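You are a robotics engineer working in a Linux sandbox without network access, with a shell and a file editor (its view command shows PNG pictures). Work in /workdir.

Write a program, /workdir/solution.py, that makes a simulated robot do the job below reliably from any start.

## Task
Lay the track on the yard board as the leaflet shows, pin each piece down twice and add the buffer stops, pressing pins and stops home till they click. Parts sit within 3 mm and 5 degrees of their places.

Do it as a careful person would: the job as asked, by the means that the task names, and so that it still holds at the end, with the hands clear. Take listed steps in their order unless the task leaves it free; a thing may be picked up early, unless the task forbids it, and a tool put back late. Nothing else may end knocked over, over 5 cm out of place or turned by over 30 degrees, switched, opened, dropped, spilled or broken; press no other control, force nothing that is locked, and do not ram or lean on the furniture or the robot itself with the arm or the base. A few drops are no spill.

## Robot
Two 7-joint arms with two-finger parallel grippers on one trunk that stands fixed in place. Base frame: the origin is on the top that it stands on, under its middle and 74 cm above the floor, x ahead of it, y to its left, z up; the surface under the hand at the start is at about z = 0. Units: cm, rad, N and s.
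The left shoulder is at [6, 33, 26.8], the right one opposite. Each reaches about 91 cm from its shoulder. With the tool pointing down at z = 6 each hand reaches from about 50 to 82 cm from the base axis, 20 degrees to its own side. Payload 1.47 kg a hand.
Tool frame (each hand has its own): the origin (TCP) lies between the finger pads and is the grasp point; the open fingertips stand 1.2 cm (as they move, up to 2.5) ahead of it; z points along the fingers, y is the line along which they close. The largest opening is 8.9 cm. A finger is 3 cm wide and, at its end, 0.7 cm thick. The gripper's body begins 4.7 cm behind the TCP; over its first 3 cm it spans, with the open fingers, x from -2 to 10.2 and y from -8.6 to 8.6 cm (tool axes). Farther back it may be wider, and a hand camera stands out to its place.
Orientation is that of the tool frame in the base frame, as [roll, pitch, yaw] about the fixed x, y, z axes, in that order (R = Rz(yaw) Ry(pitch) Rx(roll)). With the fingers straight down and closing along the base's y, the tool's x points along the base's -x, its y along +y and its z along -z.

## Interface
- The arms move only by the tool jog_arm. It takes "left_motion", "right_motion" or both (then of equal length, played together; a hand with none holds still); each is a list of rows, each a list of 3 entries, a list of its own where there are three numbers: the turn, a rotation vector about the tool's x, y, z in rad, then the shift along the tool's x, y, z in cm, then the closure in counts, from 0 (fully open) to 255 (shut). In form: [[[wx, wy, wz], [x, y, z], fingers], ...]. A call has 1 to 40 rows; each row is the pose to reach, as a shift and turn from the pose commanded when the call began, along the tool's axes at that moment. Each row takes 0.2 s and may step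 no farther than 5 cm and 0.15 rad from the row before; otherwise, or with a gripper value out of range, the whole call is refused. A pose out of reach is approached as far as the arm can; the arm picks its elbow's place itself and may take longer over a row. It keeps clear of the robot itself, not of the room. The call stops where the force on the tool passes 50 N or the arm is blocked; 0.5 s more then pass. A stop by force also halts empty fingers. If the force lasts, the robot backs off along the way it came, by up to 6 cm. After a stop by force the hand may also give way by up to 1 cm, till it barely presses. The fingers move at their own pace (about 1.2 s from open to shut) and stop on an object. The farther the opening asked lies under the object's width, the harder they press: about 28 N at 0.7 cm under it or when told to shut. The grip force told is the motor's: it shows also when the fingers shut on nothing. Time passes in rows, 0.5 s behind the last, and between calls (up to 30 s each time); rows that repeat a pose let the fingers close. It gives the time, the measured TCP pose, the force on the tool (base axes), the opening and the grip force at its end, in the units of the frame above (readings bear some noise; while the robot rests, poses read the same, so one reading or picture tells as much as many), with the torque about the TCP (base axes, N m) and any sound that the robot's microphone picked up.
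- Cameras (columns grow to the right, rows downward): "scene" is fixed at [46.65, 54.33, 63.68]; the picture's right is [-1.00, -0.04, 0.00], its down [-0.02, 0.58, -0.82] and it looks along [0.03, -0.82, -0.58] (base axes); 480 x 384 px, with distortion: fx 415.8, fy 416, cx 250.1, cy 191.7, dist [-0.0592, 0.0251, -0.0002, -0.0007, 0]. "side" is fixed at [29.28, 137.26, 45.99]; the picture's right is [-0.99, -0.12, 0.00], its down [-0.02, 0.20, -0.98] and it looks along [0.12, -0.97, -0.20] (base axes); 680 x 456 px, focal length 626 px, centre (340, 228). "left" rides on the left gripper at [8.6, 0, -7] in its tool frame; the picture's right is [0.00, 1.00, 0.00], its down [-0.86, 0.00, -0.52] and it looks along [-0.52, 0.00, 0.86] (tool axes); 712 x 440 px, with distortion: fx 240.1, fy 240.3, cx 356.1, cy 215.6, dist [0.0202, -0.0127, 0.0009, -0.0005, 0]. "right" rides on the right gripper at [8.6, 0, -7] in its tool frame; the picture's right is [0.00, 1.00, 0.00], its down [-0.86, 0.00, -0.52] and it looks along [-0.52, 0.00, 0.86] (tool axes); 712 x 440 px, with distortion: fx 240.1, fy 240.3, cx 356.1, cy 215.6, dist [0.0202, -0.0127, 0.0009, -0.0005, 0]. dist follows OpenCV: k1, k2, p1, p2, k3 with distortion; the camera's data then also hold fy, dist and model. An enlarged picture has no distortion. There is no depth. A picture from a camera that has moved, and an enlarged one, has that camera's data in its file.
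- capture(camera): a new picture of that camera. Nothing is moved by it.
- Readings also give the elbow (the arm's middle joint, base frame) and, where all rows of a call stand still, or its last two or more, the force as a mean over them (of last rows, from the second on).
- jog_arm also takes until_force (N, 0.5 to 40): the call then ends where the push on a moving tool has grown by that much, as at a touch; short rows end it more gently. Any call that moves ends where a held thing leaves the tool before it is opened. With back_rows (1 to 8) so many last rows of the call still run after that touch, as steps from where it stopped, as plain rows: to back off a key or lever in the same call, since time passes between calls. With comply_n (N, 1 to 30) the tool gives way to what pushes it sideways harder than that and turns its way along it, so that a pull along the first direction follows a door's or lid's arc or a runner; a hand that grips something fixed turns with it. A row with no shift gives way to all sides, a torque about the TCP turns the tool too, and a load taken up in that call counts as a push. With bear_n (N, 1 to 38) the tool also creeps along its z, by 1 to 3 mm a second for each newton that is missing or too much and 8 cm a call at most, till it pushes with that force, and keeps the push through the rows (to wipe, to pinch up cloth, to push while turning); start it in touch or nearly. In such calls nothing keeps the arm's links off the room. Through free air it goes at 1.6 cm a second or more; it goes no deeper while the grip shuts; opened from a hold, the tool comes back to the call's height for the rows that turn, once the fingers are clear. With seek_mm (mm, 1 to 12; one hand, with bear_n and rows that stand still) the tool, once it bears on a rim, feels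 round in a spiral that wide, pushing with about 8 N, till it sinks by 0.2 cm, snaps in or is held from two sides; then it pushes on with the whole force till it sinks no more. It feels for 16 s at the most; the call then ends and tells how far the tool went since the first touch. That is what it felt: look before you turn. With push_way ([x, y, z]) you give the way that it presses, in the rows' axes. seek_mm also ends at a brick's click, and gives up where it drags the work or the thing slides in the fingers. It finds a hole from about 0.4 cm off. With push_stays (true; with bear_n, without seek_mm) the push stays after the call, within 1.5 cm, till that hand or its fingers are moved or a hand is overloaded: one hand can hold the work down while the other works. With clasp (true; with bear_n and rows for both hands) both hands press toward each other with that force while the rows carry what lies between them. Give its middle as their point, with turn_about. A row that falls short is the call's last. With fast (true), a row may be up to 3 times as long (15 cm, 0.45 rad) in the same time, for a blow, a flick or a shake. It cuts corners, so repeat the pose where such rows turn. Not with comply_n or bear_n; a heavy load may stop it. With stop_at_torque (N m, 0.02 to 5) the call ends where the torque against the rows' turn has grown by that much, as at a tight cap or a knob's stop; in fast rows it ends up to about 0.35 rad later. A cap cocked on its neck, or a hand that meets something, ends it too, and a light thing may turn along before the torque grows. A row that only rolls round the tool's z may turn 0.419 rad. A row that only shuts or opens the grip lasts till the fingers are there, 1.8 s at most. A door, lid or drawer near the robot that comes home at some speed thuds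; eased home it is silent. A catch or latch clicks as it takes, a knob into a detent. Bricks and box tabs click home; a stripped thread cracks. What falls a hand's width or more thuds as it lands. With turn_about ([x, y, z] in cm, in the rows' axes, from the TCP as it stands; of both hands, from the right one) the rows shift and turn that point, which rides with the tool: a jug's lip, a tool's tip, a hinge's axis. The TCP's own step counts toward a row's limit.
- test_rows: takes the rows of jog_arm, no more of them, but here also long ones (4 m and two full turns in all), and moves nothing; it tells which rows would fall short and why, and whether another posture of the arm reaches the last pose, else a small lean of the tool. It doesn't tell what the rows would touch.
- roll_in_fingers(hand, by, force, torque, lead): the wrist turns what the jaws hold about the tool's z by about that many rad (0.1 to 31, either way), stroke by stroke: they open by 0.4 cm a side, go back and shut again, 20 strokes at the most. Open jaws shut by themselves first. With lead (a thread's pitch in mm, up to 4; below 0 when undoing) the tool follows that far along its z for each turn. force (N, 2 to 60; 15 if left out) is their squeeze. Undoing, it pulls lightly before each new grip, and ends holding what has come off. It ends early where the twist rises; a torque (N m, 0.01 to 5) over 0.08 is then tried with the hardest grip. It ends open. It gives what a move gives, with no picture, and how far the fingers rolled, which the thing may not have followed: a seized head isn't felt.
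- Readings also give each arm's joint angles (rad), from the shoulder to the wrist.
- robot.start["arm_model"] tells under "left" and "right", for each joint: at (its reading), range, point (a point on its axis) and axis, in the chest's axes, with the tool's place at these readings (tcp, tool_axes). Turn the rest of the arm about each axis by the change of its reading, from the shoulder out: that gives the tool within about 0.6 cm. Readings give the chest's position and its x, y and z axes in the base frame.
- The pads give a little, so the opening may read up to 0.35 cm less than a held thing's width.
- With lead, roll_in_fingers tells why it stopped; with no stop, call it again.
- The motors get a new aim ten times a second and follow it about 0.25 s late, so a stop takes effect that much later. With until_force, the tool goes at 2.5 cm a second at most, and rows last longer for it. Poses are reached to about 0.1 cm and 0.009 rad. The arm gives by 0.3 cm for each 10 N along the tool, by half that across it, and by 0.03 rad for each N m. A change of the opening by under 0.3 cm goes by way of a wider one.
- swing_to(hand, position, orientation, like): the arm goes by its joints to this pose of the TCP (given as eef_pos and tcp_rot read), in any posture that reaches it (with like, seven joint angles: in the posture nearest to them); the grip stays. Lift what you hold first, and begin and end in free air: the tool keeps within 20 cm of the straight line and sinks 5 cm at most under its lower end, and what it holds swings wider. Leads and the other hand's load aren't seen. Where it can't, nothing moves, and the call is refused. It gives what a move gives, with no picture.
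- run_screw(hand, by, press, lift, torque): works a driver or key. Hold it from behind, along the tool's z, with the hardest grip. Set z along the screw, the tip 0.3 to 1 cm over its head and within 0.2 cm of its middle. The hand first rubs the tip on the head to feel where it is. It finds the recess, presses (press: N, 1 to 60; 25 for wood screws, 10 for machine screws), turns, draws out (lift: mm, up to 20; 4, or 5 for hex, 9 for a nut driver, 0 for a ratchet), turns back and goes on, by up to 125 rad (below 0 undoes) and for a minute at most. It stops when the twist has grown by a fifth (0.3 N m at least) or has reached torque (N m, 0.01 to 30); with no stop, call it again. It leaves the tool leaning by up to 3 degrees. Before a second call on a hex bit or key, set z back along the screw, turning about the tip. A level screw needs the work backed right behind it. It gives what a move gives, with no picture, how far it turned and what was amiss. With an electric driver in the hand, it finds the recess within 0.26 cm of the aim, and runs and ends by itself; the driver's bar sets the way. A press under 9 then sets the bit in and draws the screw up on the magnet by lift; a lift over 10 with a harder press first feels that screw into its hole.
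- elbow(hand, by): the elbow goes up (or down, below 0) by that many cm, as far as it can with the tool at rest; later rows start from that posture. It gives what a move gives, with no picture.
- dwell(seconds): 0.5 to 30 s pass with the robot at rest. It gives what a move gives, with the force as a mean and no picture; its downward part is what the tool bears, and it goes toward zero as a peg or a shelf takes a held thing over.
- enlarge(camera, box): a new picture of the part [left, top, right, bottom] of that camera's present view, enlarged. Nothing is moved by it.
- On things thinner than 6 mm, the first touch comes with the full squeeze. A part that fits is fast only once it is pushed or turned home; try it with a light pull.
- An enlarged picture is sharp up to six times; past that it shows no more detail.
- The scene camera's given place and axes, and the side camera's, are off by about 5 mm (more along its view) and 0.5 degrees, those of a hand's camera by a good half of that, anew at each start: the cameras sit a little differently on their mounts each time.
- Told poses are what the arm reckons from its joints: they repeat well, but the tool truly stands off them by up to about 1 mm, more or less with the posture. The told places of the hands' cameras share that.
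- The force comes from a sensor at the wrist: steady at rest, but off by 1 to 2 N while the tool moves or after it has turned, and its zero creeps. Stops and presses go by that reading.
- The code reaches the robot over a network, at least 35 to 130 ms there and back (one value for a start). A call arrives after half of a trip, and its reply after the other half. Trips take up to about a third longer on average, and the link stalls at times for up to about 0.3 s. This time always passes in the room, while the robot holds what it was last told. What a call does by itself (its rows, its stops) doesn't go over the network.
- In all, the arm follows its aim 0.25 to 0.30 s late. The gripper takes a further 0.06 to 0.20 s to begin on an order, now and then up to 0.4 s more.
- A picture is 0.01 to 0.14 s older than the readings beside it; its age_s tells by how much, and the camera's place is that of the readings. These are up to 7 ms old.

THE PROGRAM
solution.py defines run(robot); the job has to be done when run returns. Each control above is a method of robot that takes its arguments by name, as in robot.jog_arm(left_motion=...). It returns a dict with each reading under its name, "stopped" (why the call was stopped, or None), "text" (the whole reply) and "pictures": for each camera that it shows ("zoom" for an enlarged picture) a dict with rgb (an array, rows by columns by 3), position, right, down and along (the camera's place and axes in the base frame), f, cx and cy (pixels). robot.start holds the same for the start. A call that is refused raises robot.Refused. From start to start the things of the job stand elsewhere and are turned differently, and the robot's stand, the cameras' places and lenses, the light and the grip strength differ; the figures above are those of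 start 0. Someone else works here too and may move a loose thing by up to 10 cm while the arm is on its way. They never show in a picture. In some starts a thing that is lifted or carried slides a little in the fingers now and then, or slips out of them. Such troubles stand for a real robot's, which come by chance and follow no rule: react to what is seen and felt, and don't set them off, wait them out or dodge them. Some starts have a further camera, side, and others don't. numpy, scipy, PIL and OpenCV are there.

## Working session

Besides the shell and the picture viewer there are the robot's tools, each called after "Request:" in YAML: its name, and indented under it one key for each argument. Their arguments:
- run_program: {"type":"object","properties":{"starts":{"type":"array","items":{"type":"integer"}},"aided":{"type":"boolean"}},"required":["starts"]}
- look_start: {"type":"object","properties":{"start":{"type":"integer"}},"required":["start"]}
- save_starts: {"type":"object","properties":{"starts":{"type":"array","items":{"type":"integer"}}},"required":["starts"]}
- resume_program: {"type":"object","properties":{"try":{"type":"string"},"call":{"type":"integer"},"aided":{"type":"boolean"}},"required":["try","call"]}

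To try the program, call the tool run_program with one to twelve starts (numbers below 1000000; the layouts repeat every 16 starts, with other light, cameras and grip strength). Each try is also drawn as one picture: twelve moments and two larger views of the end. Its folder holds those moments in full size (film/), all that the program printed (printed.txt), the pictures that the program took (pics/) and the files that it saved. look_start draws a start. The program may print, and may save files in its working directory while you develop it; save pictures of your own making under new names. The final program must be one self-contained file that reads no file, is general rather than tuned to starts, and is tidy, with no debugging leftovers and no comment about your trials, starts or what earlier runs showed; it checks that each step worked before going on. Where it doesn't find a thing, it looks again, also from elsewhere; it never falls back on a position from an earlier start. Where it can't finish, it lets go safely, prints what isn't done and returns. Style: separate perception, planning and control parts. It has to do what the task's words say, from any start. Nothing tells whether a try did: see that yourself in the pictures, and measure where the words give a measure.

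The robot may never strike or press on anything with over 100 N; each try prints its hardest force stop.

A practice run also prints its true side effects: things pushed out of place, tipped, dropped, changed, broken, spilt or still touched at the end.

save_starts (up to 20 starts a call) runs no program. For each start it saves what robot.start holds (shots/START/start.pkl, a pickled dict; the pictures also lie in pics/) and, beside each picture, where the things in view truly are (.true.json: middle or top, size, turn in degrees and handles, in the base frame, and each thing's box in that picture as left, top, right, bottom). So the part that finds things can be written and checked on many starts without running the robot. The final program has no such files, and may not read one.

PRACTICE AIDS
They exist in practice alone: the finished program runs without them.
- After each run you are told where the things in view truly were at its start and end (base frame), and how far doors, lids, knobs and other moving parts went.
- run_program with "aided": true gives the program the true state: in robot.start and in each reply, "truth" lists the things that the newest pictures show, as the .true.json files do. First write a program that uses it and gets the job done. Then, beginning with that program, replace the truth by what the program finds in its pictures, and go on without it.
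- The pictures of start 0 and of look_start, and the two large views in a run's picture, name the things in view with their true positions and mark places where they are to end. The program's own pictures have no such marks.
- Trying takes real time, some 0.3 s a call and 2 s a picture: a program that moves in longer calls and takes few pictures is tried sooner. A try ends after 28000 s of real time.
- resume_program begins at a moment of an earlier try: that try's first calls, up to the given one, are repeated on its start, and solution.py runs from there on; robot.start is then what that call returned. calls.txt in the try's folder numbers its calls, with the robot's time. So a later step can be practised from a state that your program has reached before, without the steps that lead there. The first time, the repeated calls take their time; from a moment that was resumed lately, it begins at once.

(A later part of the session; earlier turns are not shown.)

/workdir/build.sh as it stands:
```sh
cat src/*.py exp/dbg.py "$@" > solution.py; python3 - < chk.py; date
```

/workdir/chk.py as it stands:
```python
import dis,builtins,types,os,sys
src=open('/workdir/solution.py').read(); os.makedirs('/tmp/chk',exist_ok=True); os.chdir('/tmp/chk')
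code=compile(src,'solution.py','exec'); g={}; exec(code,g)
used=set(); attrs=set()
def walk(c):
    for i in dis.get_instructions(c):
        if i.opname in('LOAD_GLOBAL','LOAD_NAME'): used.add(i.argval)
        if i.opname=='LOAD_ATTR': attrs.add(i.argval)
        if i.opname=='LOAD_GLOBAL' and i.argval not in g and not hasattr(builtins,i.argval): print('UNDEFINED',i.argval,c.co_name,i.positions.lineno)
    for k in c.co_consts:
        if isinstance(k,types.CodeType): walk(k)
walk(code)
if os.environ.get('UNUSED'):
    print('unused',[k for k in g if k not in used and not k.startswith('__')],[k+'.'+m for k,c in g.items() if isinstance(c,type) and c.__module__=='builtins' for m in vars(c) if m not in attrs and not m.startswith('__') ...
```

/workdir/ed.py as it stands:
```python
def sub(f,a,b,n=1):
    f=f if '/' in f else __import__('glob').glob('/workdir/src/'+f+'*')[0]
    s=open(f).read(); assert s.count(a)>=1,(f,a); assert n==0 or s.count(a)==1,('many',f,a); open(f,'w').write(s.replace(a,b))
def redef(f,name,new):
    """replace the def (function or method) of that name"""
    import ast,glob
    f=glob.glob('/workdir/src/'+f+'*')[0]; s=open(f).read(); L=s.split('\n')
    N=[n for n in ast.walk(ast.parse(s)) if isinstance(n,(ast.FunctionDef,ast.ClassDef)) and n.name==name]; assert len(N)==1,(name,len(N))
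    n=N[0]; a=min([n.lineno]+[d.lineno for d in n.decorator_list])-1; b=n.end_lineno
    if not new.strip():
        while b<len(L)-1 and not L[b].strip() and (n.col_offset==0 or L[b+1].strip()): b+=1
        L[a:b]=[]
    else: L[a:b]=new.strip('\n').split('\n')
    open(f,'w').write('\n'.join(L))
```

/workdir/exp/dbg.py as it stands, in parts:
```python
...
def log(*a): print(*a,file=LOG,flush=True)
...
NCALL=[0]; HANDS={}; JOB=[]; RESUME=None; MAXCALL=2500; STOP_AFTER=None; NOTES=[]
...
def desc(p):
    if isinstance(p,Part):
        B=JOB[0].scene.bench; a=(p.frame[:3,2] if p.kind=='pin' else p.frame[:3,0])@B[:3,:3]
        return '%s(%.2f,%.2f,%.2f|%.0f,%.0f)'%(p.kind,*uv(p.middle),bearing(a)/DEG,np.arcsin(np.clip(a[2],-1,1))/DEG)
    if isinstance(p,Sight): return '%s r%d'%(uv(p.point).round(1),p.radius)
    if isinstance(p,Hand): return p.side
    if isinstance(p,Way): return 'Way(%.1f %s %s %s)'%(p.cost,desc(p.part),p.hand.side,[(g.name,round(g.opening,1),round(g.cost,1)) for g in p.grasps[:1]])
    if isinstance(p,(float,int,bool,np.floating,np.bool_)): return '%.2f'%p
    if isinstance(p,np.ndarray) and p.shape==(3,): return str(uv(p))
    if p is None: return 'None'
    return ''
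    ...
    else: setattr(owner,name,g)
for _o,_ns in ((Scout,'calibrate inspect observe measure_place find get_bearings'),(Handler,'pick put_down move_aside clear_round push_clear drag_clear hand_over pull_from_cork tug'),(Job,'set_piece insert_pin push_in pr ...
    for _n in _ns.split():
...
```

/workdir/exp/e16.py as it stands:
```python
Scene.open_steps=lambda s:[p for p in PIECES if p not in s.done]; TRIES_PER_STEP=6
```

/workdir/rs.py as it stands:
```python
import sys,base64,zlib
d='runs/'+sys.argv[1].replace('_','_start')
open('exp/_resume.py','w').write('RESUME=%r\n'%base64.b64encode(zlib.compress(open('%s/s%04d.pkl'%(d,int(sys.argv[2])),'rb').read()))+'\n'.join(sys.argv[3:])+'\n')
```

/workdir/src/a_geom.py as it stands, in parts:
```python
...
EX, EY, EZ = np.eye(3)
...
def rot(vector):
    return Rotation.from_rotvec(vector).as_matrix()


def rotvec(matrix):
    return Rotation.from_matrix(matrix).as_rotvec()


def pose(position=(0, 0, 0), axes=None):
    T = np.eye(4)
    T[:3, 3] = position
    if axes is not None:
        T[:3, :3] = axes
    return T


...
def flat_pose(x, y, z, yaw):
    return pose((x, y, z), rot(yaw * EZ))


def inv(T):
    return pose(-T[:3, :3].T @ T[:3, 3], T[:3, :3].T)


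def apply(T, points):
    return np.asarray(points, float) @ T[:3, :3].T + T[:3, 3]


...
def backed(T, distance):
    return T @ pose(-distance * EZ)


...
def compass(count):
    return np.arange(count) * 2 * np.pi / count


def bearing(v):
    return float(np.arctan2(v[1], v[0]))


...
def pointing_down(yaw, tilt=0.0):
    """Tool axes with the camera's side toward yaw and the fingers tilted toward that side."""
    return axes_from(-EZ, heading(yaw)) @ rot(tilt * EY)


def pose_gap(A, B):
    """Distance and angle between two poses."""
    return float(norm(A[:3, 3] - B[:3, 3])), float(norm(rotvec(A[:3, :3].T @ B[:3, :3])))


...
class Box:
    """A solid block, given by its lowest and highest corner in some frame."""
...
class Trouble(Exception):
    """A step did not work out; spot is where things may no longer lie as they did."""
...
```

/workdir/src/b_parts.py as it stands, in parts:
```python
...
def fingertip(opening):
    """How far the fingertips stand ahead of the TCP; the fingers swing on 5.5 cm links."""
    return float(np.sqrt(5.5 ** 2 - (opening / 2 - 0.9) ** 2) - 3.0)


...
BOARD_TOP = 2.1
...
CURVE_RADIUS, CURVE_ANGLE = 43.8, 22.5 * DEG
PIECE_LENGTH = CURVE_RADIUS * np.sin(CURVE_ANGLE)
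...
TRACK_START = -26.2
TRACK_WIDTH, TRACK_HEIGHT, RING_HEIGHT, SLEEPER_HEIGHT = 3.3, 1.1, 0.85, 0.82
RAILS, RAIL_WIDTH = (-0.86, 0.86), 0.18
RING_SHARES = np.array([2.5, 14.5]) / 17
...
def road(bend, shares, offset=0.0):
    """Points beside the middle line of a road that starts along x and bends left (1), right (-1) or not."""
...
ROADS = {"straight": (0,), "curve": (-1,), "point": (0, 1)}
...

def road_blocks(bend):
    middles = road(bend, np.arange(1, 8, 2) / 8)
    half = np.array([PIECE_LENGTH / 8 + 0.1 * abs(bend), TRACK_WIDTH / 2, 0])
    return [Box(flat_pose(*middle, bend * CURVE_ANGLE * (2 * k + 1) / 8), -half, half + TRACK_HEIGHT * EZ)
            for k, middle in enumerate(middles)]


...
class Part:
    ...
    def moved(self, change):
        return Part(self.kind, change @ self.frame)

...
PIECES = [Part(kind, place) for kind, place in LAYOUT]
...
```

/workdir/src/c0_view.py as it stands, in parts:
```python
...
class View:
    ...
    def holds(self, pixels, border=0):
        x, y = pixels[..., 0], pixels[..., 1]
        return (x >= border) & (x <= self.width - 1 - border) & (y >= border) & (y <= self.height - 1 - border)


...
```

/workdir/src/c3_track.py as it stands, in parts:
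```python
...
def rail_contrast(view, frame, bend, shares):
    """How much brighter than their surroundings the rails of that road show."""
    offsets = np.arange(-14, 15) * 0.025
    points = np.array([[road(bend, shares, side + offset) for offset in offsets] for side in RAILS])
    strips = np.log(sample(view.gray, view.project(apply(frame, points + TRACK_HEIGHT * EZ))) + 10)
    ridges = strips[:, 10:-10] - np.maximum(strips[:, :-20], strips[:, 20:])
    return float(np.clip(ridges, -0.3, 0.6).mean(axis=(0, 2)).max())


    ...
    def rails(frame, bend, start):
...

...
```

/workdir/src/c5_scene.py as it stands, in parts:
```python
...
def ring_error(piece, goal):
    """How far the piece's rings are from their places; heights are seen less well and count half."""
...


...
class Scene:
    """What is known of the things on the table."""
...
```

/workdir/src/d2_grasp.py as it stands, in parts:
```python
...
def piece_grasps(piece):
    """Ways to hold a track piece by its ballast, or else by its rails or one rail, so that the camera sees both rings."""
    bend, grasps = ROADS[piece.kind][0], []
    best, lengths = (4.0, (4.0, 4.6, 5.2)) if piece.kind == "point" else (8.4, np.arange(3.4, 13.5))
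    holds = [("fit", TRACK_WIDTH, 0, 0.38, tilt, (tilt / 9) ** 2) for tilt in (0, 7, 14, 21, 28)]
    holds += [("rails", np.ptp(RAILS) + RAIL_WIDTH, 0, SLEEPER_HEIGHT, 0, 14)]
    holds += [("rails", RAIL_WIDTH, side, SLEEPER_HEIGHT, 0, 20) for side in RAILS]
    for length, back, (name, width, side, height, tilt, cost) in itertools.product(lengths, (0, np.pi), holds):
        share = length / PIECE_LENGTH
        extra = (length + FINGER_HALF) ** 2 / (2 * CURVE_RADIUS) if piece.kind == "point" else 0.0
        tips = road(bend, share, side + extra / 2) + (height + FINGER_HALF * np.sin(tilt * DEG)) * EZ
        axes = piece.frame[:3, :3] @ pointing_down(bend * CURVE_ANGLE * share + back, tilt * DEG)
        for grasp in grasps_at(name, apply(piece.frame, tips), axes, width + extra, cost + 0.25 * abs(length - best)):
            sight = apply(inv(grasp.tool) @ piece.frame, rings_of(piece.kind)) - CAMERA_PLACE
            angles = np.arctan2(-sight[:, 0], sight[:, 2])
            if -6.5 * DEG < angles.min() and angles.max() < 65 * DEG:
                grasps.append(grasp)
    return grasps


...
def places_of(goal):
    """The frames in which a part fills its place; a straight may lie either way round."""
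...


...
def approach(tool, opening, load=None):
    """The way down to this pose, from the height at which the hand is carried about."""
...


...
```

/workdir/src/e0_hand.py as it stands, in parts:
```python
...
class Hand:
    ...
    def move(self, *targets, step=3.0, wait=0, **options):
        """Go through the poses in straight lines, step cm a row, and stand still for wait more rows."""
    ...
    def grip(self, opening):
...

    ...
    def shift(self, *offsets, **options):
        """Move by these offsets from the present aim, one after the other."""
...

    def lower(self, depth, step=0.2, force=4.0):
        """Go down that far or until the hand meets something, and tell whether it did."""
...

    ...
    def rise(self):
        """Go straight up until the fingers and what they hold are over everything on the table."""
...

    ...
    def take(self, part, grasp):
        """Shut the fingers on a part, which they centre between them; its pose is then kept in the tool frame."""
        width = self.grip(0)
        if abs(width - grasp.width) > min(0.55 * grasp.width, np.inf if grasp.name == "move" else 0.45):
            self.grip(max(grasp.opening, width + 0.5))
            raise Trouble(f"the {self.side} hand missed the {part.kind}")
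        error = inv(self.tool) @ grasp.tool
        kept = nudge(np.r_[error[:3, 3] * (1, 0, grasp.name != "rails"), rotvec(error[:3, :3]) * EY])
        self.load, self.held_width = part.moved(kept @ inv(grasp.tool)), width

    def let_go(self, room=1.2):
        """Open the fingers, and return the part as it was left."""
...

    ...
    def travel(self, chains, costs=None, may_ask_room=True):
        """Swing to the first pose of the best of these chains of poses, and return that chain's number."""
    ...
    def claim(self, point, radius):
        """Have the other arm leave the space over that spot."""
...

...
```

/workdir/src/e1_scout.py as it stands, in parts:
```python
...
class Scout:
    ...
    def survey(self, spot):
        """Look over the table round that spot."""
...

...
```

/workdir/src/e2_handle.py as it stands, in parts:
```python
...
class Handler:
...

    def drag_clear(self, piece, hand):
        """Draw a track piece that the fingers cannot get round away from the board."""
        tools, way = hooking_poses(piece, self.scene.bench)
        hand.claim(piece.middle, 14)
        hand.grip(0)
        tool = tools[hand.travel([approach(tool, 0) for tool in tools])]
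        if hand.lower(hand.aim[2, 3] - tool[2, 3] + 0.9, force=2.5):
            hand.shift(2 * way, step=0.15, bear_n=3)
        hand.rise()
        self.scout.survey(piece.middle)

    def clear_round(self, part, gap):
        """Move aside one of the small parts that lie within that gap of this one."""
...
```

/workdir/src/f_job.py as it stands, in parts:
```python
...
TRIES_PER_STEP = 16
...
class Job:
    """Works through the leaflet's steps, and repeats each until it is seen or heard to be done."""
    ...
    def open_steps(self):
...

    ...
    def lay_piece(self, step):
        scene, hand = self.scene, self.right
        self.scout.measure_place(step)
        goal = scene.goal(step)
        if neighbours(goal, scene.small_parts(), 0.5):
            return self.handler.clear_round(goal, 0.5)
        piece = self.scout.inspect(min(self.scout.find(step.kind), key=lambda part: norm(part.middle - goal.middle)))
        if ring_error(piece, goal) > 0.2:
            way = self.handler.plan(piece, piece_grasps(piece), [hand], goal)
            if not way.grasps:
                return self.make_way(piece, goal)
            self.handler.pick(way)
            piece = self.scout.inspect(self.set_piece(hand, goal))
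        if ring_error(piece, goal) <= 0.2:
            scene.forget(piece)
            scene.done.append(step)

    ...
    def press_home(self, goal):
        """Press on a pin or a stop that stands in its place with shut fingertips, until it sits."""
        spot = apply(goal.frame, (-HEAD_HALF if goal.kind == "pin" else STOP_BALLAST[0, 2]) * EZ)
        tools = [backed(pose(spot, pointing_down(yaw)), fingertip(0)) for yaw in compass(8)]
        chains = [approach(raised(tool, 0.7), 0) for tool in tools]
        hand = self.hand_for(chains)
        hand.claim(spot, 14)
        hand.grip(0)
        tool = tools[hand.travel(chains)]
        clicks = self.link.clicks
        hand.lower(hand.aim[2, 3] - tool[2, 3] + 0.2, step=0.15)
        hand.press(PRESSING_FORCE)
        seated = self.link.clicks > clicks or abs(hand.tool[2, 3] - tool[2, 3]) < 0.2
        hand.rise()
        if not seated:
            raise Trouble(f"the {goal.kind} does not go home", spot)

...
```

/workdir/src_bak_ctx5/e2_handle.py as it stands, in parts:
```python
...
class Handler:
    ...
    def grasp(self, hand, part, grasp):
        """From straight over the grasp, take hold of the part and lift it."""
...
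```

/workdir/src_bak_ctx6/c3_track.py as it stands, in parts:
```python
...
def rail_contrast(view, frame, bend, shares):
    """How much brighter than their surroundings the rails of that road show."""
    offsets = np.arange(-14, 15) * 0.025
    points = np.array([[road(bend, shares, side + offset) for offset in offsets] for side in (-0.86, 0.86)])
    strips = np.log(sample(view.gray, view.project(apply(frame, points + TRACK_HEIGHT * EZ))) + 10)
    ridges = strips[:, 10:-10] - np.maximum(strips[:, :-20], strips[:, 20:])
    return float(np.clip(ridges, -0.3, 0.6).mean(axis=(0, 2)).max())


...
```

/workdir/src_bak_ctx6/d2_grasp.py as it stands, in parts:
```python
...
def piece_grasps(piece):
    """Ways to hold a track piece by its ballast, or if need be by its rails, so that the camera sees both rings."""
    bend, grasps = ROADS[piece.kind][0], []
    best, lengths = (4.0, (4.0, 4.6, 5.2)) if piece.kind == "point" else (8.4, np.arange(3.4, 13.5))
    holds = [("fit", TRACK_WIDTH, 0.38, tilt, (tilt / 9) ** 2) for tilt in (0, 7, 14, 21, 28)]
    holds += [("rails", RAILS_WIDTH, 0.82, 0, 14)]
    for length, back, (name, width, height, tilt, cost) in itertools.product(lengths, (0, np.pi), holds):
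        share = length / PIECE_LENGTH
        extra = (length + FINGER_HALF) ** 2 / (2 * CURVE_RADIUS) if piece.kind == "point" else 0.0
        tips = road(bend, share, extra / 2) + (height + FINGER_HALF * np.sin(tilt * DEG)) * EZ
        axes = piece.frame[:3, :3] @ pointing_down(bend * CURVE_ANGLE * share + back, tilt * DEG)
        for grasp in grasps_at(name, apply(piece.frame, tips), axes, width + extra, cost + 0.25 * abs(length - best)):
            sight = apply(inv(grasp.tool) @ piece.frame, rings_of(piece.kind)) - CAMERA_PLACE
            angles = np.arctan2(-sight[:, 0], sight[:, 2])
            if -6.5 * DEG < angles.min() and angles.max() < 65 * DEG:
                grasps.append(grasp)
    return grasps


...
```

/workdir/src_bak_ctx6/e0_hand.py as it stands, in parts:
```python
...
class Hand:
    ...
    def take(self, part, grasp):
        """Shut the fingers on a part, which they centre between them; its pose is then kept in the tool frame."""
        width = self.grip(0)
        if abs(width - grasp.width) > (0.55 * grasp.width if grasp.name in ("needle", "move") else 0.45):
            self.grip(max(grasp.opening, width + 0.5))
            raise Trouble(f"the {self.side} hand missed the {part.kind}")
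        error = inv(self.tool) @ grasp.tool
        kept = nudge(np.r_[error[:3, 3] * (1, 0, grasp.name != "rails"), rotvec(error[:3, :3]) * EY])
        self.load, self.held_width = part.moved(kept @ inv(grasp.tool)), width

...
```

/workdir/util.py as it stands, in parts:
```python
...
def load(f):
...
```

Request:
run_program:
  starts: [80]
  aided: true

```text
start 80: the program ran to its end; ended at 150 s after 85 calls; force stops 0; side effects: none; picture: runs/043_start80/film.png
truly, at the start (base frame, cm): yard board middle [47.4, -41.7, 1.6], turned 135.0 degrees; ballasted track point middle [51.8, -20.9, 1.8], turned 135.0 degrees; ballasted straight track middle [83.7, -49.1, 1.8], turned 134.0 degrees; ballasted straight track middle [70.1, -35.2, 1.8], turned 134.0 degrees; ballasted curved track middle [65.1, -40.1, 1.8], turned 134.0 degrees; ballasted straight track middle [78.7, -54.0, 1.8], turned 134.0 degrees; push pin middle [17.7, -7.6, 0.6], turned -118.0 degrees; push pin middle [27.0, -3.3, 0.6], turned -128.0 degrees; push pin middle [41.4, -3.1, 1.2], turned 147.0 degrees; push pin middle [28.8, 7.6, 0.6], turned 78.0 degrees; push pin middle [42.8, 1.2, 0.6], turned -20.0 degrees; push pin middle [60.0, -15.0, 0.6], turned -55.0 degrees; push pin middle [30.7, -13.1, 0.6], turned 147.0 degrees; push pin middle [45.7, -26.2, 1.6], turned 5.0 degrees; push pin middle [54.6, -31.5, 1.2], turned -177.0 degrees; push pin middle [45.8, -9.1, 1.2], turned 0.0 degrees
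truly, at the end (base frame, cm): yard board middle [47.4, -41.7, 1.6], turned 135.0 degrees; ballasted track point middle [52.4, -20.2, 1.8], turned 134.0 degrees; ballasted straight track middle [83.7, -49.1, 1.8], turned 134.0 degrees; ballasted straight track middle [70.1, -35.2, 1.8], turned 134.0 degrees; ballasted curved track middle [65.1, -40.1, 1.8], turned 134.0 degrees; ballasted straight track middle [78.7, -54.0, 1.8], turned 134.0 degrees; push pin middle [17.7, -7.6, 0.6], turned -118.0 degrees; push pin middle [27.0, -3.3, 0.6], turned -128.0 degrees; push pin middle [41.4, -3.1, 1.2], turned 147.0 degrees; push pin middle [28.8, 7.6, 0.6], turned 78.0 degrees; push pin middle [42.8, 1.2, 0.6], turned -20.0 degrees; push pin middle [60.0, -15.0, 0.6], turned -55.0 degrees; push pin middle [30.7, -13.1, 0.6], turned 147.0 degrees; push pin middle [45.7, -26.2, 1.6], turned 5.0 degrees; push pin middle [54.6, -31.5, 1.2], turned -177.0 degrees; push pin middle [45.8, -9.1, 1.2], turned 0.0 degrees
Giving up: the point does not go into its place
Not done: 1 x point, 1 x straight, 1 x curve
85 calls 3 troubles
```

```bash
cd /workdir && W=130 ./lg 043_80 44 170 | grep -vE "pic |observe|find_in|swi|PAIR|> (find|inspect|measure|attempt)" | grep -vE "  1[5-7]\.[0-9]* *\] F" | head -70
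```

```text
= ring_error point(11.32,-19.33,2.15|-0,0) point(-17.78,-3.34,2.95|0,0) -> 33.20
> pick  Way(20.6 point(11.32,-19.33,2.15|-0,0) right [('rails', 1.9, 20.0)])
# 46 jog r t92 [  6.95 -18.27   5.24] F [ 0.  -0.1  0. ] w 1.95 uf  
# 48 jog r t93 [  6.95 -18.3    4.62] F [-0.2 -0.2  0.7] w 1.95 uf stopped in row 6 (right hand): the force on the tool changed by
# 49 jog r t94 [  6.96 -18.31   4.62] F [-0.2  0.   0.4] w 1.95   
# 50 jog r t96 [  6.92 -18.33   4.77] F [0.2 0.  2.5] w 0.0   
# 51 jog r t97 [  6.94 -18.3    4.82] F [-0.2 -0.5  3.4] w 2.0   
!! 51 pick the right hand missed the point
> recover  None
# 52 jog r t99 [  6.94 -18.25   8.65] F [ 0.   0.  -0.4] w 2.0   
STEP 0 call 52
= ring_error point(11.30,-20.38,2.15|-1,0) point(-17.78,-3.35,2.95|0,0) -> 33.76
> pick  Way(26.7 point(11.30,-20.38,2.15|-1,0) right [('rails', 1.9, 20.0)])
# 62 jog r t116 [  6.84 -20.98   5.27] F [ 0.1 -0.1  0. ] w 2.0 uf  
# 64 jog r t118 [  6.79 -21.05   4.83] F [-0.6  0.   1.4] w 2.0 uf stopped in row 5 (right hand): the force on the tool changed by
# 65 jog r t119 [  6.84 -20.98   4.86] F [-0.1 -0.1  0.4] w 2.0   
# 66 jog r t121 [  6.84 -20.98   4.85] F [-0.1  0.1  0. ] w 0.0   
# 67 jog r t122 [  6.84 -20.98   4.86] F [0.  0.1 0.2] w 2.0   
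!! 67 pick the right hand missed the point
> recover  None
# 68 jog r t123 [  6.86 -20.95   8.69] F [-0.2  0.  -0.3] w 2.0   
STEP 0 call 68
= ring_error point(11.32,-20.37,2.15|-1,0) point(-17.80,-3.35,2.95|0,0) -> 33.80
> pick  Way(32.6 point(11.32,-20.37,2.15|-1,0) right [('rails', 1.9, 20.0)])
# 78 jog r t141 [  6.9  -20.95   5.29] F [-0.1  0.1  0. ] w 2.0 uf  
# 80 jog r t143 [  6.91 -20.99   4.82] F [-0.6 -0.1  1.1] w 2.0 uf stopped in row 6 (right hand): the force on the tool changed by
# 81 jog r t144 [  6.94 -20.95   4.84] F [-0.1  0.1  0.3] w 2.0   
# 82 jog r t145 [  6.94 -20.95   4.83] F [ 0.1  0.1 -0.2] w 0.0   
# 83 jog r t147 [  6.94 -20.96   4.84] F [0.1 0.  0. ] w 2.0   
!! 83 pick the right hand missed the point
> recover  None
# 84 jog r t148 [  6.94 -20.96   8.73] F [-0.1 -0.2  0. ] w 2.0   
> stand_clear 
> recover 
```

```bash
cd /workdir && python3 - <<'E'
from ed import *
sub('d2','''    holds = [("fit", TRACK_WIDTH, 0, 0.38, tilt, (tilt / 9) ** 2) for tilt in (0, 7, 14, 21, 28)]
    holds += [("rails", np.ptp(RAILS) + RAIL_WIDTH, 0, SLEEPER_HEIGHT, 0, 14)]
    holds += [("rails", RAIL_WIDTH, side, SLEEPER_HEIGHT, 0, 20) for side in RAILS]
    for length, back, (name, width, side, height, tilt, cost) in itertools.product(lengths, (0, np.pi), holds):''','''    holds = [("fit", TRACK_WIDTH, 0.38, tilt, (tilt / 9) ** 2) for tilt in (0, 7, 14, 21, 28)]
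    holds += [("rails", RAILS_WIDTH, 0.88, 0, 14)]
    for length, back, (name, width, height, tilt, cost) in itertools.product(lengths, (0, np.pi), holds):''')
sub('d2','tips = road(bend, share, side + extra / 2)','tips = road(bend, share, extra / 2)')
sub('d2','by its ballast, or else by its rails or one rail, so that','by its ballast, or if need be by its rails, so that')
sub('e0','> min(0.55 * grasp.width, np.inf if grasp.name == "move" else 0.45):','> (0.55 * grasp.width if grasp.name in ("needle", "move") else 0.45):')
sub('c3','for side in RAILS])','for side in (-0.86, 0.86)])')
sub('b_','TRACK_WIDTH, TRACK_HEIGHT, RING_HEIGHT, SLEEPER_HEIGHT = 3.3, 1.1, 0.85, 0.82\nRAILS, RAIL_WIDTH = (-0.86, 0.86), 0.18','TRACK_WIDTH, RAILS_WIDTH = 3.3, 1.9\nSLEEPER_HEIGHT, RING_HEIGHT, TRACK_HEIGHT = 0.8, 0.85, 1.1')
redef('b_','road_blocks','''def road_blocks(bend):
    half = PIECE_LENGTH / 8 + 0.1 * abs(bend)
    return [Box(flat_pose(*road(bend, share), bend * CURVE_ANGLE * share), (-half, -width / 2, 0), (half, width / 2, top))
            for share in np.arange(1, 8, 2) / 8 for width, top in ((TRACK_WIDTH, SLEEPER_HEIGHT), (RAILS_WIDTH, TRACK_HEIGHT))]
''')
redef('d2','hooking_poses','''def touching_poses(spot, yaws):
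    """Poses with shut fingertips straight down on that spot."""
    return [backed(pose(spot, pointing_down(yaw)), fingertip(0)) for yaw in yaws]
''')
redef('e2','drag_clear','''    def drag_clear(self, piece, hand):
        """Draw a track piece that the fingers cannot get round away from the board, with the fingertips on its rails."""
        bench, spot = self.scene.bench, apply(piece.frame, road(ROADS[piece.kind][0], 0.5) + TRACK_HEIGHT * EZ)
        tools = touching_poses(spot, bearing(piece.frame[:3, 0]) + compass(2))
        hand.claim(spot, 14)
        hand.grip(0)
        tool = tools[hand.travel([approach(tool, 0) for tool in tools])]
        if hand.lower(hand.aim[2, 3] - tool[2, 3] + 0.6, force=2.5):
            hand.shift(2 * np.sign(apply(inv(bench), spot)[1]) * bench[:3, 1], step=0.15, bear_n=3)
        hand.rise()
        self.scout.survey(spot)
''')
sub('f_','tools = [backed(pose(spot, pointing_down(yaw)), fingertip(0)) for yaw in compass(8)]','tools = touching_poses(spot, compass(8))')
E
cat > exp/e15.py <<'E'
MAXCALL=600
Scene.open_steps=lambda s:[p for p in PIECES if p not in s.done]; TRIES_PER_STEP=10
Job.review=lambda s:None
_sp=Job.set_piece; DROPS=collections.Counter()
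def _set(self,hand,goal):
    k=len(self.scene.done); DROPS[k]+=1
    if DROPS[k]<=1:
        rng=np.random.default_rng(NCALL[0]+int(hand.tool[0,3]*100))
        tools=[p@inv(hand.load.frame) for p in places_of(goal)]
        t=min((approach(t,hand.opening,hand.load)[0] for t in tools),key=lambda t:pose_gap(t,hand.aim)[1])
        s=rng.uniform(0.1,0.9); ch=inv(hand.aim)@t
        if pose_gap(t,hand.aim)[1]<1.5: hand.move(hand.aim@pose(s*ch[:3,3],rot(s*rotvec(ch[:3,:3]))))
        log('DROP',desc(hand.load.moved(hand.tool)))
        raise Trouble('dropped',hand.let_go().middle)
    return _sp(self,hand,goal)
Job.set_piece=_set
E
sed -i "s/return '%s(%.2f,%.2f,%.2f|%.0f,%.0f)'%(p.kind,\*uv(p.middle),bearing(a)\/DEG,np.arcsin(np.clip(a\[2\],-1,1))\/DEG)/return '%s(%.2f,%.2f,%.2f|%.0f,%.0f%s)'%(p.kind,*uv(p.middle),bearing(a)\/DEG,np.arcsin(np.clip(a[2],-1,1))\/DEG,',r%.0f'%(np.arcsin(p.frame[2,1])\/DEG) if p.kind in ROADS and abs(p.frame[2,1])>.01 else '')/" exp/dbg.py; sh build.sh exp/e15.py
```

```text
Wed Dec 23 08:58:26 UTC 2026
```

Request:
run_program:
  starts: [80,81,83,85,91]
  aided: true

```text
start 80: the program ran to its end; ended at 631 s after 387 calls; force stops 0; side effects: none; picture: runs/044_start80/film.png
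truly, at the start (base frame, cm): yard board middle [47.4, -41.7, 1.6], turned 135.0 degrees; ballasted track point middle [51.8, -20.9, 1.8], turned 135.0 degrees; ballasted straight track middle [83.7, -49.1, 1.8], turned 134.0 degrees; ballasted straight track middle [70.1, -35.2, 1.8], turned 134.0 degrees; ballasted curved track middle [65.1, -40.1, 1.8], turned 134.0 degrees; ballasted straight track middle [78.7, -54.0, 1.8], turned 134.0 degrees; push pin middle [17.7, -7.6, 0.6], turned -118.0 degrees; push pin middle [27.0, -3.3, 0.6], turned -128.0 degrees; push pin middle [41.4, -3.1, 1.2], turned 147.0 degrees; push pin middle [28.8, 7.6, 0.6], turned 78.0 degrees; push pin middle [42.8, 1.2, 0.6], turned -20.0 degrees; push pin middle [60.0, -15.0, 0.6], turned -55.0 degrees; push pin middle [30.7, -13.1, 0.6], turned 147.0 degrees; push pin middle [45.7, -26.2, 1.6], turned 5.0 degrees; push pin middle [54.6, -31.5, 1.2], turned -177.0 degrees; push pin middle [45.8, -9.1, 1.2], turned 0.0 degrees
truly, at the end (base frame, cm): yard board middle [47.4, -41.7, 1.6], turned 135.0 degrees; ballasted track point middle [61.2, -52.8, 2.6], turned 135.0 degrees; ballasted straight track middle [33.9, -32.9, 2.6], turned 135.0 degrees; ballasted straight track middle [50.9, -39.8, 2.8], turned 134.0 degrees; ballasted curved track middle [46.8, -44.0, 2.6], turned 147.0 degrees; ballasted straight track middle [38.8, -28.2, 2.6], turned 135.0 degrees; push pin middle [17.7, -7.6, 0.6], turned -118.0 degrees; push pin middle [27.0, -3.3, 0.6], turned -128.0 degrees; push pin middle [41.4, -3.1, 1.2], turned 147.0 degrees; push pin middle [28.8, 7.6, 0.6], turned 78.0 degrees; push pin middle [42.8, 1.2, 0.6], turned -20.0 degrees; push pin middle [60.0, -15.0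, 0.6], turned -55.0 degrees; push pin middle [30.7, -13.1, 0.6], turned 147.0 degrees; push pin middle [45.7, -26.2, 1.6], turned 5.0 degrees; push pin middle [54.6, -31.5, 1.2], turned -177.0 degrees; push pin middle [45.8, -9.1, 1.2], turned 0.0 degrees
Done.
387 calls 10 troubles

start 81: the program ran to its end; ended at 569 s after 317 calls; force stops 0; side effects: none; picture: runs/044_start81/film.png
truly, at the start (base frame, cm): yard board middle [36.8, -31.1, 1.6], turned 135.0 degrees; ballasted track point middle [41.2, -10.3, 1.8], turned 135.0 degrees; ballasted straight track middle [74.7, -36.7, 1.8], turned 132.0 degrees; ballasted straight track middle [61.6, -22.4, 1.8], turned 132.0 degrees; ballasted curved track middle [56.4, -27.1, 1.8], turned 132.0 degrees; ballasted straight track middle [69.5, -41.4, 1.8], turned 132.0 degrees; push pin middle [37.8, -14.7, 1.2], turned 155.0 degrees; push pin middle [19.9, 14.6, 0.6], turned 79.0 degrees; push pin middle [49.1, -6.3, 0.6], turned -122.0 degrees; push pin middle [16.0, 11.5, 0.6], turned 109.0 degrees; push pin middle [44.8, -2.2, 0.6], turned -121.0 degrees; push pin middle [24.5, 14.4, 1.2], turned -38.0 degrees; push pin middle [19.4, 18.9, 0.6], turned 164.0 degrees; push pin middle [42.0, 1.7, 1.6], turned 152.0 degrees; push pin middle [10.1, 0.7, 0.6], turned -156.0 degrees; push pin middle [44.1, 0.9, 0.6], turned 167.0 degrees
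truly, at the end (base frame, cm): yard board middle [36.8, -31.1, 1.6], turned 135.0 degrees; ballasted track point middle [50.5, -42.2, 2.6], turned 135.0 degrees; ballasted straight track middle [75.9, -35.5, 1.8], turned 133.0 degrees; ballasted straight track middle [39.9, -29.5, 2.6], turned 135.0 degrees; ballasted curved track middle [57.5, -26.2, 1.8], turned 134.0 degrees; ballasted straight track middle [57.0, -36.4, 0.5], turned 133.0 degrees; push pin middle [37.3, -15.8, 1.2], turned 154.0 degrees; push pin middle [19.9, 14.6, 0.6], turned 79.0 degrees; push pin middle [49.1, -6.3, 0.6], turned -122.0 degrees; push pin middle [16.0, 11.5, 0.6], turned 109.0 degrees; push pin middle [44.8, -2.2, 0.6], turned -121.0 degrees; push pin middle [24.7, 14.3, 1.2], turned -38.0 degrees; push pin middle [19.4, 18.9, 0.6], turned 164.0 degrees; push pin middle [42.0, 1.7, 1.6], turned 152.0 degrees; push pin middle [10.1, 0.7, 0.6], turned -156.0 degrees; push pin middle [44.1, 0.9, 0.6], turned 167.0 degrees
Giving up: the straight does not go into its place
Not done: 2 x straight, 1 x curve
317 calls 10 troubles

start 83: the program ran to its end; ended at 603 s after 325 calls; force stops 0; side effects: none; picture: runs/044_start83/film.png
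truly, at the start (base frame, cm): yard board middle [43.9, -31.1, 1.6], turned 135.0 degrees; ballasted track point middle [48.2, -10.3, 1.8], turned 135.0 degrees; ballasted straight track middle [82.6, -37.2, 1.8], turned 139.0 degrees; ballasted straight track middle [67.9, -24.6, 1.8], turned 139.0 degrees; ballasted curved track middle [63.3, -29.9, 1.8], turned 139.0 degrees; ballasted straight track middle [78.0, -42.5, 1.8], turned 139.0 degrees; push pin middle [19.6, 1.0, 0.6], turned -175.0 degrees; push pin middle [31.6, 7.5, 1.2], turned 44.0 degrees; push pin middle [25.5, 0.2, 0.6], turned 91.0 degrees; push pin middle [42.0, 10.2, 0.6], turned 150.0 degrees; push pin middle [16.8, 9.7, 0.6], turned 156.0 degrees; push pin middle [60.0, -6.6, 0.6], turned 113.0 degrees; push pin middle [30.8, 12.0, 1.2], turned 118.0 degrees; push pin middle [16.2, -8.5, 0.6], turned -136.0 degrees; push pin middle [19.6, 12.2, 0.6], turned 3.0 degrees; push pin middle [37.7, 2.8, 1.2], turned -172.0 degrees
truly, at the end (base frame, cm): yard board middle [43.9, -31.1, 1.6], turned 135.0 degrees; ballasted track point middle [57.5, -42.3, 2.6], turned 135.0 degrees; ballasted straight track middle [84.1, -36.5, 1.8], turned 136.0 degrees; ballasted straight track middle [47.1, -29.4, 2.6], turned 135.0 degrees; ballasted curved track middle [65.4, -28.0, 1.8], turned 138.0 degrees; ballasted straight track middle [64.5, -34.6, 0.5], turned 136.0 degrees; push pin middle [19.6, 1.0, 0.6], turned -175.0 degrees; push pin middle [31.6, 7.5, 1.2], turned 44.0 degrees; push pin middle [25.5, 0.2, 0.6], turned 91.0 degrees; push pin middle [42.0, 10.2, 0.6], turned 150.0 degrees; push pin middle [16.8, 9.7, 0.6], turned 156.0 degrees; push pin middle [60.0, -6.6, 0.6],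 turned 113.0 degrees; push pin middle [30.8, 12.0, 1.2], turned 118.0 degrees; push pin middle [16.2, -8.5, 0.6], turned -136.0 degrees; push pin middle [19.6, 12.2, 0.6], turned 3.0 degrees; push pin middle [37.7, 2.8, 1.2], turned -172.0 degrees
Giving up: the straight does not go into its place
Not done: 2 x straight, 1 x curve
325 calls 10 troubles

start 85: the program ran to its end; ended at 678 s after 415 calls; force stops 0; side effects: none; picture: runs/044_start85/film.png
truly, at the start (base frame, cm): yard board middle [47.4, -41.7, 1.6], turned 135.0 degrees; ballasted track point middle [51.8, -20.9, 1.8], turned 135.0 degrees; ballasted straight track middle [85.3, -47.9, 1.8], turned 132.0 degrees; ballasted straight track middle [72.3, -33.5, 1.8], turned 132.0 degrees; ballasted curved track middle [67.1, -38.2, 1.8], turned 132.0 degrees; ballasted straight track middle [80.1, -52.6, 1.8], turned 132.0 degrees; push pin middle [44.5, -25.5, 0.6], turned 59.0 degrees; push pin middle [32.7, 3.7, 0.6], turned -16.0 degrees; push pin middle [42.8, 1.7, 0.6], turned 16.0 degrees; push pin middle [50.8, -27.8, 1.2], turned -161.0 degrees; push pin middle [27.5, -13.6, 0.6], turned 144.0 degrees; push pin middle [52.9, -7.2, 0.6], turned -120.0 degrees; push pin middle [36.9, -3.3, 1.2], turned 45.0 degrees; push pin middle [41.1, -20.0, 0.7], turned -46.0 degrees; push pin middle [37.1, -13.4, 2.5], turned 153.0 degrees; push pin middle [20.3, -9.5, 0.6], turned 104.0 degrees
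truly, at the end (base frame, cm): yard board middle [47.4, -41.7, 1.6], turned 135.0 degrees; ballasted track point middle [61.1, -52.8, 2.6], turned 135.0 degrees; ballasted straight track middle [38.7, -28.3, 2.6], turned 135.0 degrees; ballasted straight track middle [34.0, -33.0, 2.6], turned 135.0 degrees; ballasted curved track middle [46.8, -44.0, 2.6], turned 146.0 degrees; ballasted straight track middle [50.6, -40.1, 2.6], turned 135.0 degrees; push pin middle [44.5, -25.5, 0.6], turned 59.0 degrees; push pin middle [32.7, 3.7, 0.6], turned -16.0 degrees; push pin middle [42.8, 1.7, 0.6], turned 16.0 degrees; push pin middle [25.2, 1.7, 0.6], turned -150.0 degrees; push pin middle [27.5, -13.6, 0.6], turned 144.0 degrees; push pin middle [52.9, -7.2, 0.6], turned -120.0 degrees; push pin middle [36.9, -3.3, 1.2], turned 45.0 degrees; push pin middle [41.1, -20.0, 0.7], turned -46.0 degrees; push pin middle [37.1, -13.4, 2.5], turned 153.0 degrees; push pin middle [20.3, -9.5, 0.6], turned 104.0 degrees
Done.
415 calls 8 troubles

start 91: the program ran to its end; ended at 738 s after 495 calls; force stops 0; side effects: none; picture: runs/044_start91/film.png
truly, at the start (base frame, cm): yard board middle [47.4, -41.7, 1.6], turned 135.0 degrees; ballasted track point middle [51.8, -20.9, 1.8], turned 135.0 degrees; ballasted straight track middle [85.3, -48.8, 1.8], turned 132.0 degrees; ballasted straight track middle [72.4, -34.3, 1.8], turned 132.0 degrees; ballasted curved track middle [67.2, -38.9, 1.8], turned 132.0 degrees; ballasted straight track middle [80.1, -53.4, 1.8], turned 132.0 degrees; push pin middle [54.4, -15.6, 1.2], turned 147.0 degrees; push pin middle [52.3, -7.8, 0.6], turned -52.0 degrees; push pin middle [53.2, -29.8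, 1.2], turned 45.0 degrees; push pin middle [42.1, -3.2, 1.2], turned -155.0 degrees; push pin middle [27.8, -11.0, 0.6], turned -32.0 degrees; push pin middle [45.7, -0.5, 0.6], turned 158.0 degrees; push pin middle [35.6, -4.4, 2.4], turned -159.0 degrees; push pin middle [18.5, -14.4, 0.6], turned -22.0 degrees; push pin middle [54.5, -10.3, 0.6], turned 132.0 degrees; push pin middle [43.1, 4.2, 0.6], turned -92.0 degrees
truly, at the end (base frame, cm): yard board middle [47.4, -41.7, 1.6], turned 135.0 degrees; ballasted track point middle [61.1, -52.9, 2.6], turned 135.0 degrees; ballasted straight track middle [85.8, -48.6, 1.8], turned 130.0 degrees; ballasted straight track middle [49.5, -39.0, 3.2], turned 135.0 degrees; ballasted curved track middle [68.3, -37.9, 1.8], turned 130.0 degrees; ballasted straight track middle [38.7, -28.3, 2.6], turned -45.0 degrees; push pin middle [54.3, -15.5, 1.2], turned 147.0 degrees; push pin middle [52.3, -7.8, 0.6], turned -52.0 degrees; push pin middle [20.1, -3.8, 0.6], turned 150.0 degrees; push pin middle [42.0, -3.3, 1.2], turned -155.0 degrees; push pin middle [27.8, -11.0, 0.6], turned -32.0 degrees; push pin middle [45.7, -0.5, 0.6], turned 158.0 degrees; push pin middle [35.6, -4.4, 2.4], turned -159.0 degrees; push pin middle [18.5, -14.4, 0.6], turned -22.0 degrees; push pin middle [54.5, -10.3, 0.6], turned 132.0 degrees; push pin middle [43.1, 4.2, 0.6], turned -92.0 degrees
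Giving up: the straight does not go into its place
Not done: 2 x straight, 1 x curve
495 calls 16 troubles
```

```bash
cd /workdir && for s in 80 81 83 85 91; do echo "== $s"; grep -E "^(DROP|!!|> drag)" runs/044_start$s/log.txt | grep -v "attempt dropped" | cut -c1-100 | uniq -f2 | head -16; done
```

```text
== 80
DROP point(5.84,-16.38,7.02|-0,-0)
!! 255 inspect the straight is not where it was
DROP straight(6.59,-1.13,7.01|-0,0)
!! 298 set_piece the right hand lost the straight
!! 317 pick the right hand missed the straight
!! 351 set_piece the right hand lost the straight
== 81
DROP point(7.15,-17.08,7.07|-0,-0)
!! 169 pick the right hand missed the straight
> drag_clear  straight(-17.61,-9.87,0.85|-3,0) right
!! 204 set_piece the right hand lost the straight
!! 225 pick the right hand lost the straight
> drag_clear  straight(-17.95,-10.45,0.85|1,0) right
!! 283 pick the right hand missed the straight
!! 299 pick the right hand did not get there: stopped in row 2 (right hand): the held thing left the
!! 315 pick the right hand missed the straight
== 83
DROP point(1.80,-14.11,7.11|0,-0)
> drag_clear  straight(-17.00,-9.84,1.11|2,1,r-12) right
!! 199 pick the right hand missed the straight
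!! 231 inspect the straight is not where it was
!! 252 pick the right hand missed the straight
!! 262 inspect the straight is not where it was
> drag_clear  straight(-17.12,-10.46,0.85|2,0) right
!! 299 pick the fingers do not get down round the straight
== 85
DROP point(-2.81,-11.68,7.09|0,-0)
!! 72 pick the fingers do not get down round the point
!! 92 pick the right hand missed the point
> drag_clear  point(-3.75,-13.45,1.56|-5,2) right
DROP straight(-27.80,-15.13,7.03|-7,0)
== 91
DROP point(-7.61,-8.97,7.03|0,0)
!! 76 pick the right hand did not get there: stopped in row 2 (right hand): the held thing left the 
DROP straight(-7.21,-13.95,7.07|-2,0)
!! 160 pick the right hand missed the straight
> drag_clear  straight(-6.86,-10.34,0.85|-3,0) right
DROP straight(-1.22,-7.49,7.01|-2,0)
!! 286 pick the right hand missed the straight
!! 406 set_piece the straight meets something over its place
```

```bash
cd /workdir && f() { W=140 ./lg $1 $2 $3 | grep -E "^# .*jog|> pick|!!|> drag|> set_p" | grep -vE " (1[4-9]|2[0-9])\.[0-9]* *\] F" | sed -E 's/stopped in row ([0-9]+).*asked.*/STOP/; s/np.float64//; s/stopped in row.*/STOP/'; }; f 044_81 163 226; echo; f 044_83 192 200; echo;  f 044_80 290 299
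```

```text
# 164 jog r t275 [-12.71 -10.88   4.89] F [0.1 0.2 0. ] w 2.6 uf  
# 166 jog r t278 [-12.79 -10.86   3.66] F [-0.4 -0.1  0.4] w 2.6 uf STOP
# 167 jog r t278 [-12.79 -10.87   3.66] F [-0.6 -0.1  0.9] w 2.6   
# 168 jog r t280 [-12.71 -10.89   3.72] F [0.  0.  0.1] w 0.0   
# 169 jog r t282 [-12.74 -10.93   3.83] F [0.9 0.1 2.6] w 2.55   
!! 169 pick the right hand missed the straight
# 170 jog r t283 [-12.74 -10.85   8.98] F [ 0.  -0.3 -0.5] w 2.6   
> drag_clear  straight(-17.61,-9.87,0.85|-3,0) right
# 181 jog r t309 [-17.6   -9.87   3.24] F [-0.2  0.   0.4] w 0.0 uf STOP
# 182 jog r t312 [-17.65 -11.91   3.37] F [-2.6 -1.3  5.8] w 0.0   
# 183 jog r t314 [-17.6  -11.81   8.42] F [-0.2  0.1 -0.3] w 0.0   
> pick  Way(24.2 straight(-17.71,-11.48,0.85|-3,0) right [('rails', 2.6, (15.2))])
# 197 jog r t340 [-18.68 -11.42   4.03] F [-0.2 -0.5  0. ] w 2.6 uf  
# 199 jog r t342 [-18.71 -11.46   3.33] F [-0.4  0.3  0.9] w 2.6 uf STOP
# 200 jog r t343 [-18.71 -11.46   3.33] F [-0.4  0.3  0.9] w 2.6   
# 201 jog r t344 [-18.72 -11.45   3.37] F [0.2 0.5 0.9] w 1.88   
# 202 jog r t346 [-18.66 -11.41   9.6 ] F [-0.2  0.3  0.1] w 0.95   
> set_piece  right straight(15.64,-3.34,2.95|0,0)
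# 204 jog r t348 [-17.58 -11.14   9.61] F [0.1 0.4 0.2] w 3.39   
!! 204 set_piece the right hand lost the straight
> pick  Way(19.4 straight(-17.71,-10.90,0.85|-5,0) right [('rails', 2.6, (16.0))])
# 219 jog r t377 [-13.69 -11.22   3.98] F [-0.1 -0.3  0. ] w 2.6 uf  
# 221 jog r t379 [-13.69 -11.26   3.33] F [0.3 0.  0.8] w 2.6 uf STOP
# 222 jog r t380 [-13.67 -11.26   3.33] F [0.2 0.1 0.6] w 2.6   
# 223 jog r t381 [-13.66 -11.25   3.37] F [0.2 0.3 0.1] w 1.88   
# 224 jog r t382 [-13.61 -11.17   3.73] F [0.1 0.1 0.2] w 0.0  STOP
# 225 jog r t384 [-13.55 -11.14   3.64] F [0.1 0.2 0.1] w 3.39   
!! 225 pick the right hand lost the straight
# 226 jog r t386 [-13.54 -11.08   8.64] F [0.3 0.2 0.3] w 3.39   

> pick  Way(16.3 straight(-17.06,-11.49,1.35|1,0,r-12) right [('rails', 2.6, (15.0))])
# 194 jog r t331 [-17.05 -10.99   5.07] F [ 0.3  0.  -0.2] w 2.61 uf  
# 196 jog r t334 [-17.09 -10.98   3.66] F [0.  0.1 0.5] w 2.61 uf STOP
# 197 jog r t335 [-17.08 -10.99   3.77] F [0.3 0.2 0.3] w 2.61   
# 198 jog r t336 [-17.05 -10.98   3.72] F [-0.1  0.   0.3] w 0.0   
# 199 jog r t338 [-17.05 -10.98   3.72] F [0.2 0.  0.1] w 2.61   
!! 199 pick the right hand missed the straight
# 200 jog r t339 [-17.06 -10.96   8.98] F [ 0.3 -0.1  0.1] w 2.61   

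# 290 jog r t472 [7.13 0.22 7.86] F [0. 0. 0.] w 3.33   
# 291 jog r t473 [6.95 0.24 7.98] F [0.  0.1 0. ] w 3.33   
# 293 jog r t476 [6.97 0.28 5.69] F [-0.1  0.2  1.2] w 3.27 uf STOP
# 294 jog r t477 [6.97 0.28 5.69] F [0.  0.3 1.2] w 3.27   
# 295 jog r t479 [6.95 0.22 5.83] F [0.1 0.7 3.4] w 1.88   
# 296 jog r t480 [7.05 0.26 9.99] F [-0.3 -0.1 -0.4] w 1.88   
> set_piece  right straight(15.65,3.47,2.95|0,0)
# 298 jog r t483 [12.15  0.42 10.03] F [0.  0.1 0.3] w 3.4   
!! 298 set_piece the right hand lost the straight
```

```bash
cd /workdir && g() { W=400 ./lg $1 $2 $3 | grep -E "^PAIR|> pick|!!|> drag|> set_p|STEP|ring_err|held_piece" | sed -E 's/(pin|stop)\([^)]*\) ?//g; s/doubts.*tray//; s/np.float64//; s/x \[.*cpu[0-9.]*//' | cut -c1-150; }; g 044_91 340 432; echo; g 044_83 225 236
```

```text
PAIR 341 343   
PAIR 345 347  straight(-0.56,-7.12,3.03|-0,-1,r3)  
= ring_error straight(-0.56,-7.12,3.03|-0,-1,r3) straight(15.63,-3.16,2.95|0,0) -> 16.67
> pick  Way(39.4 straight(-0.56,-7.12,3.03|-0,-1,r3) right [('rails', 3.3, (14.0))])
!! 354 pick the right hand missed the straight
STEP 4 call 355
PAIR 357 359   
PAIR 361 363  straight(-0.58,-7.07,3.06|0,-1,r3) straight(-1.11,-2.65,3.18|2,-1,r3)  UNDONE
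= ring_error straight(-0.58,-7.07,3.06|0,-1,r3) straight(15.63,-3.13,2.95|0,0) -> 16.69
> pick  Way(8.7 straight(-0.58,-7.07,3.06|0,-1,r3) right [('fit', 4.0, (4.2))])
> set_piece  right straight(15.63,-3.13,2.95|0,0)
= find_held_piece  straight(15.63,-3.13,6.99|180,-0) -> straight(15.62,-3.12,6.99|-180,-0)
= find_held_piece  straight(15.94,-3.12,4.48|180,0) -> straight(15.95,-3.14,4.48|-180,0)
PAIR 383 385  straight(15.54,-3.11,2.95|0,0)  
= ring_error straight(15.54,-3.11,2.95|0,0) straight(15.63,-3.13,2.95|0,0) -> 0.09
STEP 3 call 385
PAIR 387 389  straight(-1.18,-2.69,3.09|2,-0,r3)  
PAIR 391 393  straight(-1.22,-2.72,3.11|2,-1,r3)  
= ring_error straight(-1.22,-2.72,3.11|2,-1,r3) straight(-1.06,-3.33,2.95|0,0) -> 0.85
> pick  Way(0.8 straight(-1.22,-2.72,3.11|2,-1,r3) right [('fit', 4.7, (0.0))])
> set_piece  right straight(-1.06,-3.33,2.95|0,0)
= find_held_piece  straight(-1.07,-3.29,7.08|-0,0) -> straight(-0.95,-3.26,7.08|0,0)
= find_held_piece  straight(-0.82,-3.34,4.52|-0,-0) -> straight(-0.80,-3.32,4.52|0,-0)
!! 406 set_piece the straight meets something over its place
STEP 3 call 412
PAIR 414 416  straight(0.38,-3.28,3.50|-0,4)  
PAIR 418 420  straight(0.37,-3.27,3.57|-0,3)  
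= ring_error straight(0.37,-3.27,3.57|-0,3) straight(-1.06,-3.33,2.95|0,0) -> 1.50
> pick  Way(0.8 straight(0.37,-3.27,3.57|-0,3) right [('fit', 4.7, (0.0))])
> set_piece  right straight(-1.06,-3.33,2.95|0,0)
= find_held_piece  straight(-1.05,-3.30,7.05|0,0) -> straight(-0.98,-3.31,7.05|0,0)
= find_held_piece  straight(-0.80,-3.31,4.57|0,0) -> straight(-0.80,-3.29,4.57|0,0)

PAIR 224 226   
PAIR 229 231  straight(-17.21,-11.15,0.85|2,0)  
!! 231 inspect the straight is not where it was
PAIR 233 235  straight(-17.20,-11.25,0.85|2,0)  
STEP 4 call 235
```

```bash
cd /workdir && python3 - <<'E'
from ed import *
sub('d2','''    holds += [("rails", RAILS_WIDTH, 0.88, 0, 14)]
''','''    if piece.middle[2] > BOARD_TOP + 0.5:
        holds.append(("rails", RAILS_WIDTH, 0.88, 0, 14))
''')
sub('d2','by its ballast, or if need be by its rails, so that','by its ballast, on the board also by its rails, so that')
redef('e2','drag_clear','''    def drag_clear(self, piece, hand):
        """With the fingertips on its rails, draw a hemmed-in piece away from the board and halfway back again."""
        bench, spot = self.scene.bench, apply(piece.frame, road(ROADS[piece.kind][0], 0.5) + TRACK_HEIGHT * EZ)
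        outward = np.sign(apply(inv(bench), spot)[1]) * bench[:3, 1]
        tools = touching_poses(spot, bearing(piece.frame[:3, 0]) + compass(2))
        hand.claim(spot, 14)
        hand.grip(0)
        tool = tools[hand.travel([approach(tool, 0) for tool in tools])]
        if hand.lower(hand.aim[2, 3] - tool[2, 3] + 0.6, force=2.5):
            hand.shift(3.2 * outward, 1.6 * outward, step=0.15, bear_n=4)
        hand.rise()
        self.scout.survey(spot)
''')
sub('f_','''        if ring_error(piece, goal) > 0.2:
            way''','''        if self.open_steps()[0] is not step:
            return
        if ring_error(piece, goal) > 0.2:
            way''')
E
grep STEP runs/044_start81/log.txt | sed -n 5,8p; grep STEP runs/044_start83/log.txt | sed -n 5,9p; grep -n "drag" runs/044_start83/log.txt | head -1; W=100 ./lg 044_83 150 185 | grep -E "STEP|DROP|drag"
```

```text
STEP 4 call 134
STEP 4 call 154
STEP 4 call 170
STEP 4 call 187
STEP 4 call 140
STEP 4 call 165
STEP 4 call 183
STEP 4 call 200
STEP 4 call 222
288:> drag_clear  straight(-17.00,-9.84,1.11|2,1,r-12) right
DROP straight(-17.32,-12.02,7.08|3,0)
STEP 4 call 165
> drag_clear  straight(-17.00,-9.84,1.11|2,1,r-12) right
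STEP 4 call 183
```

```bash
cd /workdir && python3 rs.py 044_81 154 "MAXCALL=240" "$(cat exp/e16.py)" "STOP_AFTER=4"; sh build.sh exp/_resume.py
```

```text
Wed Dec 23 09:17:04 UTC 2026
```

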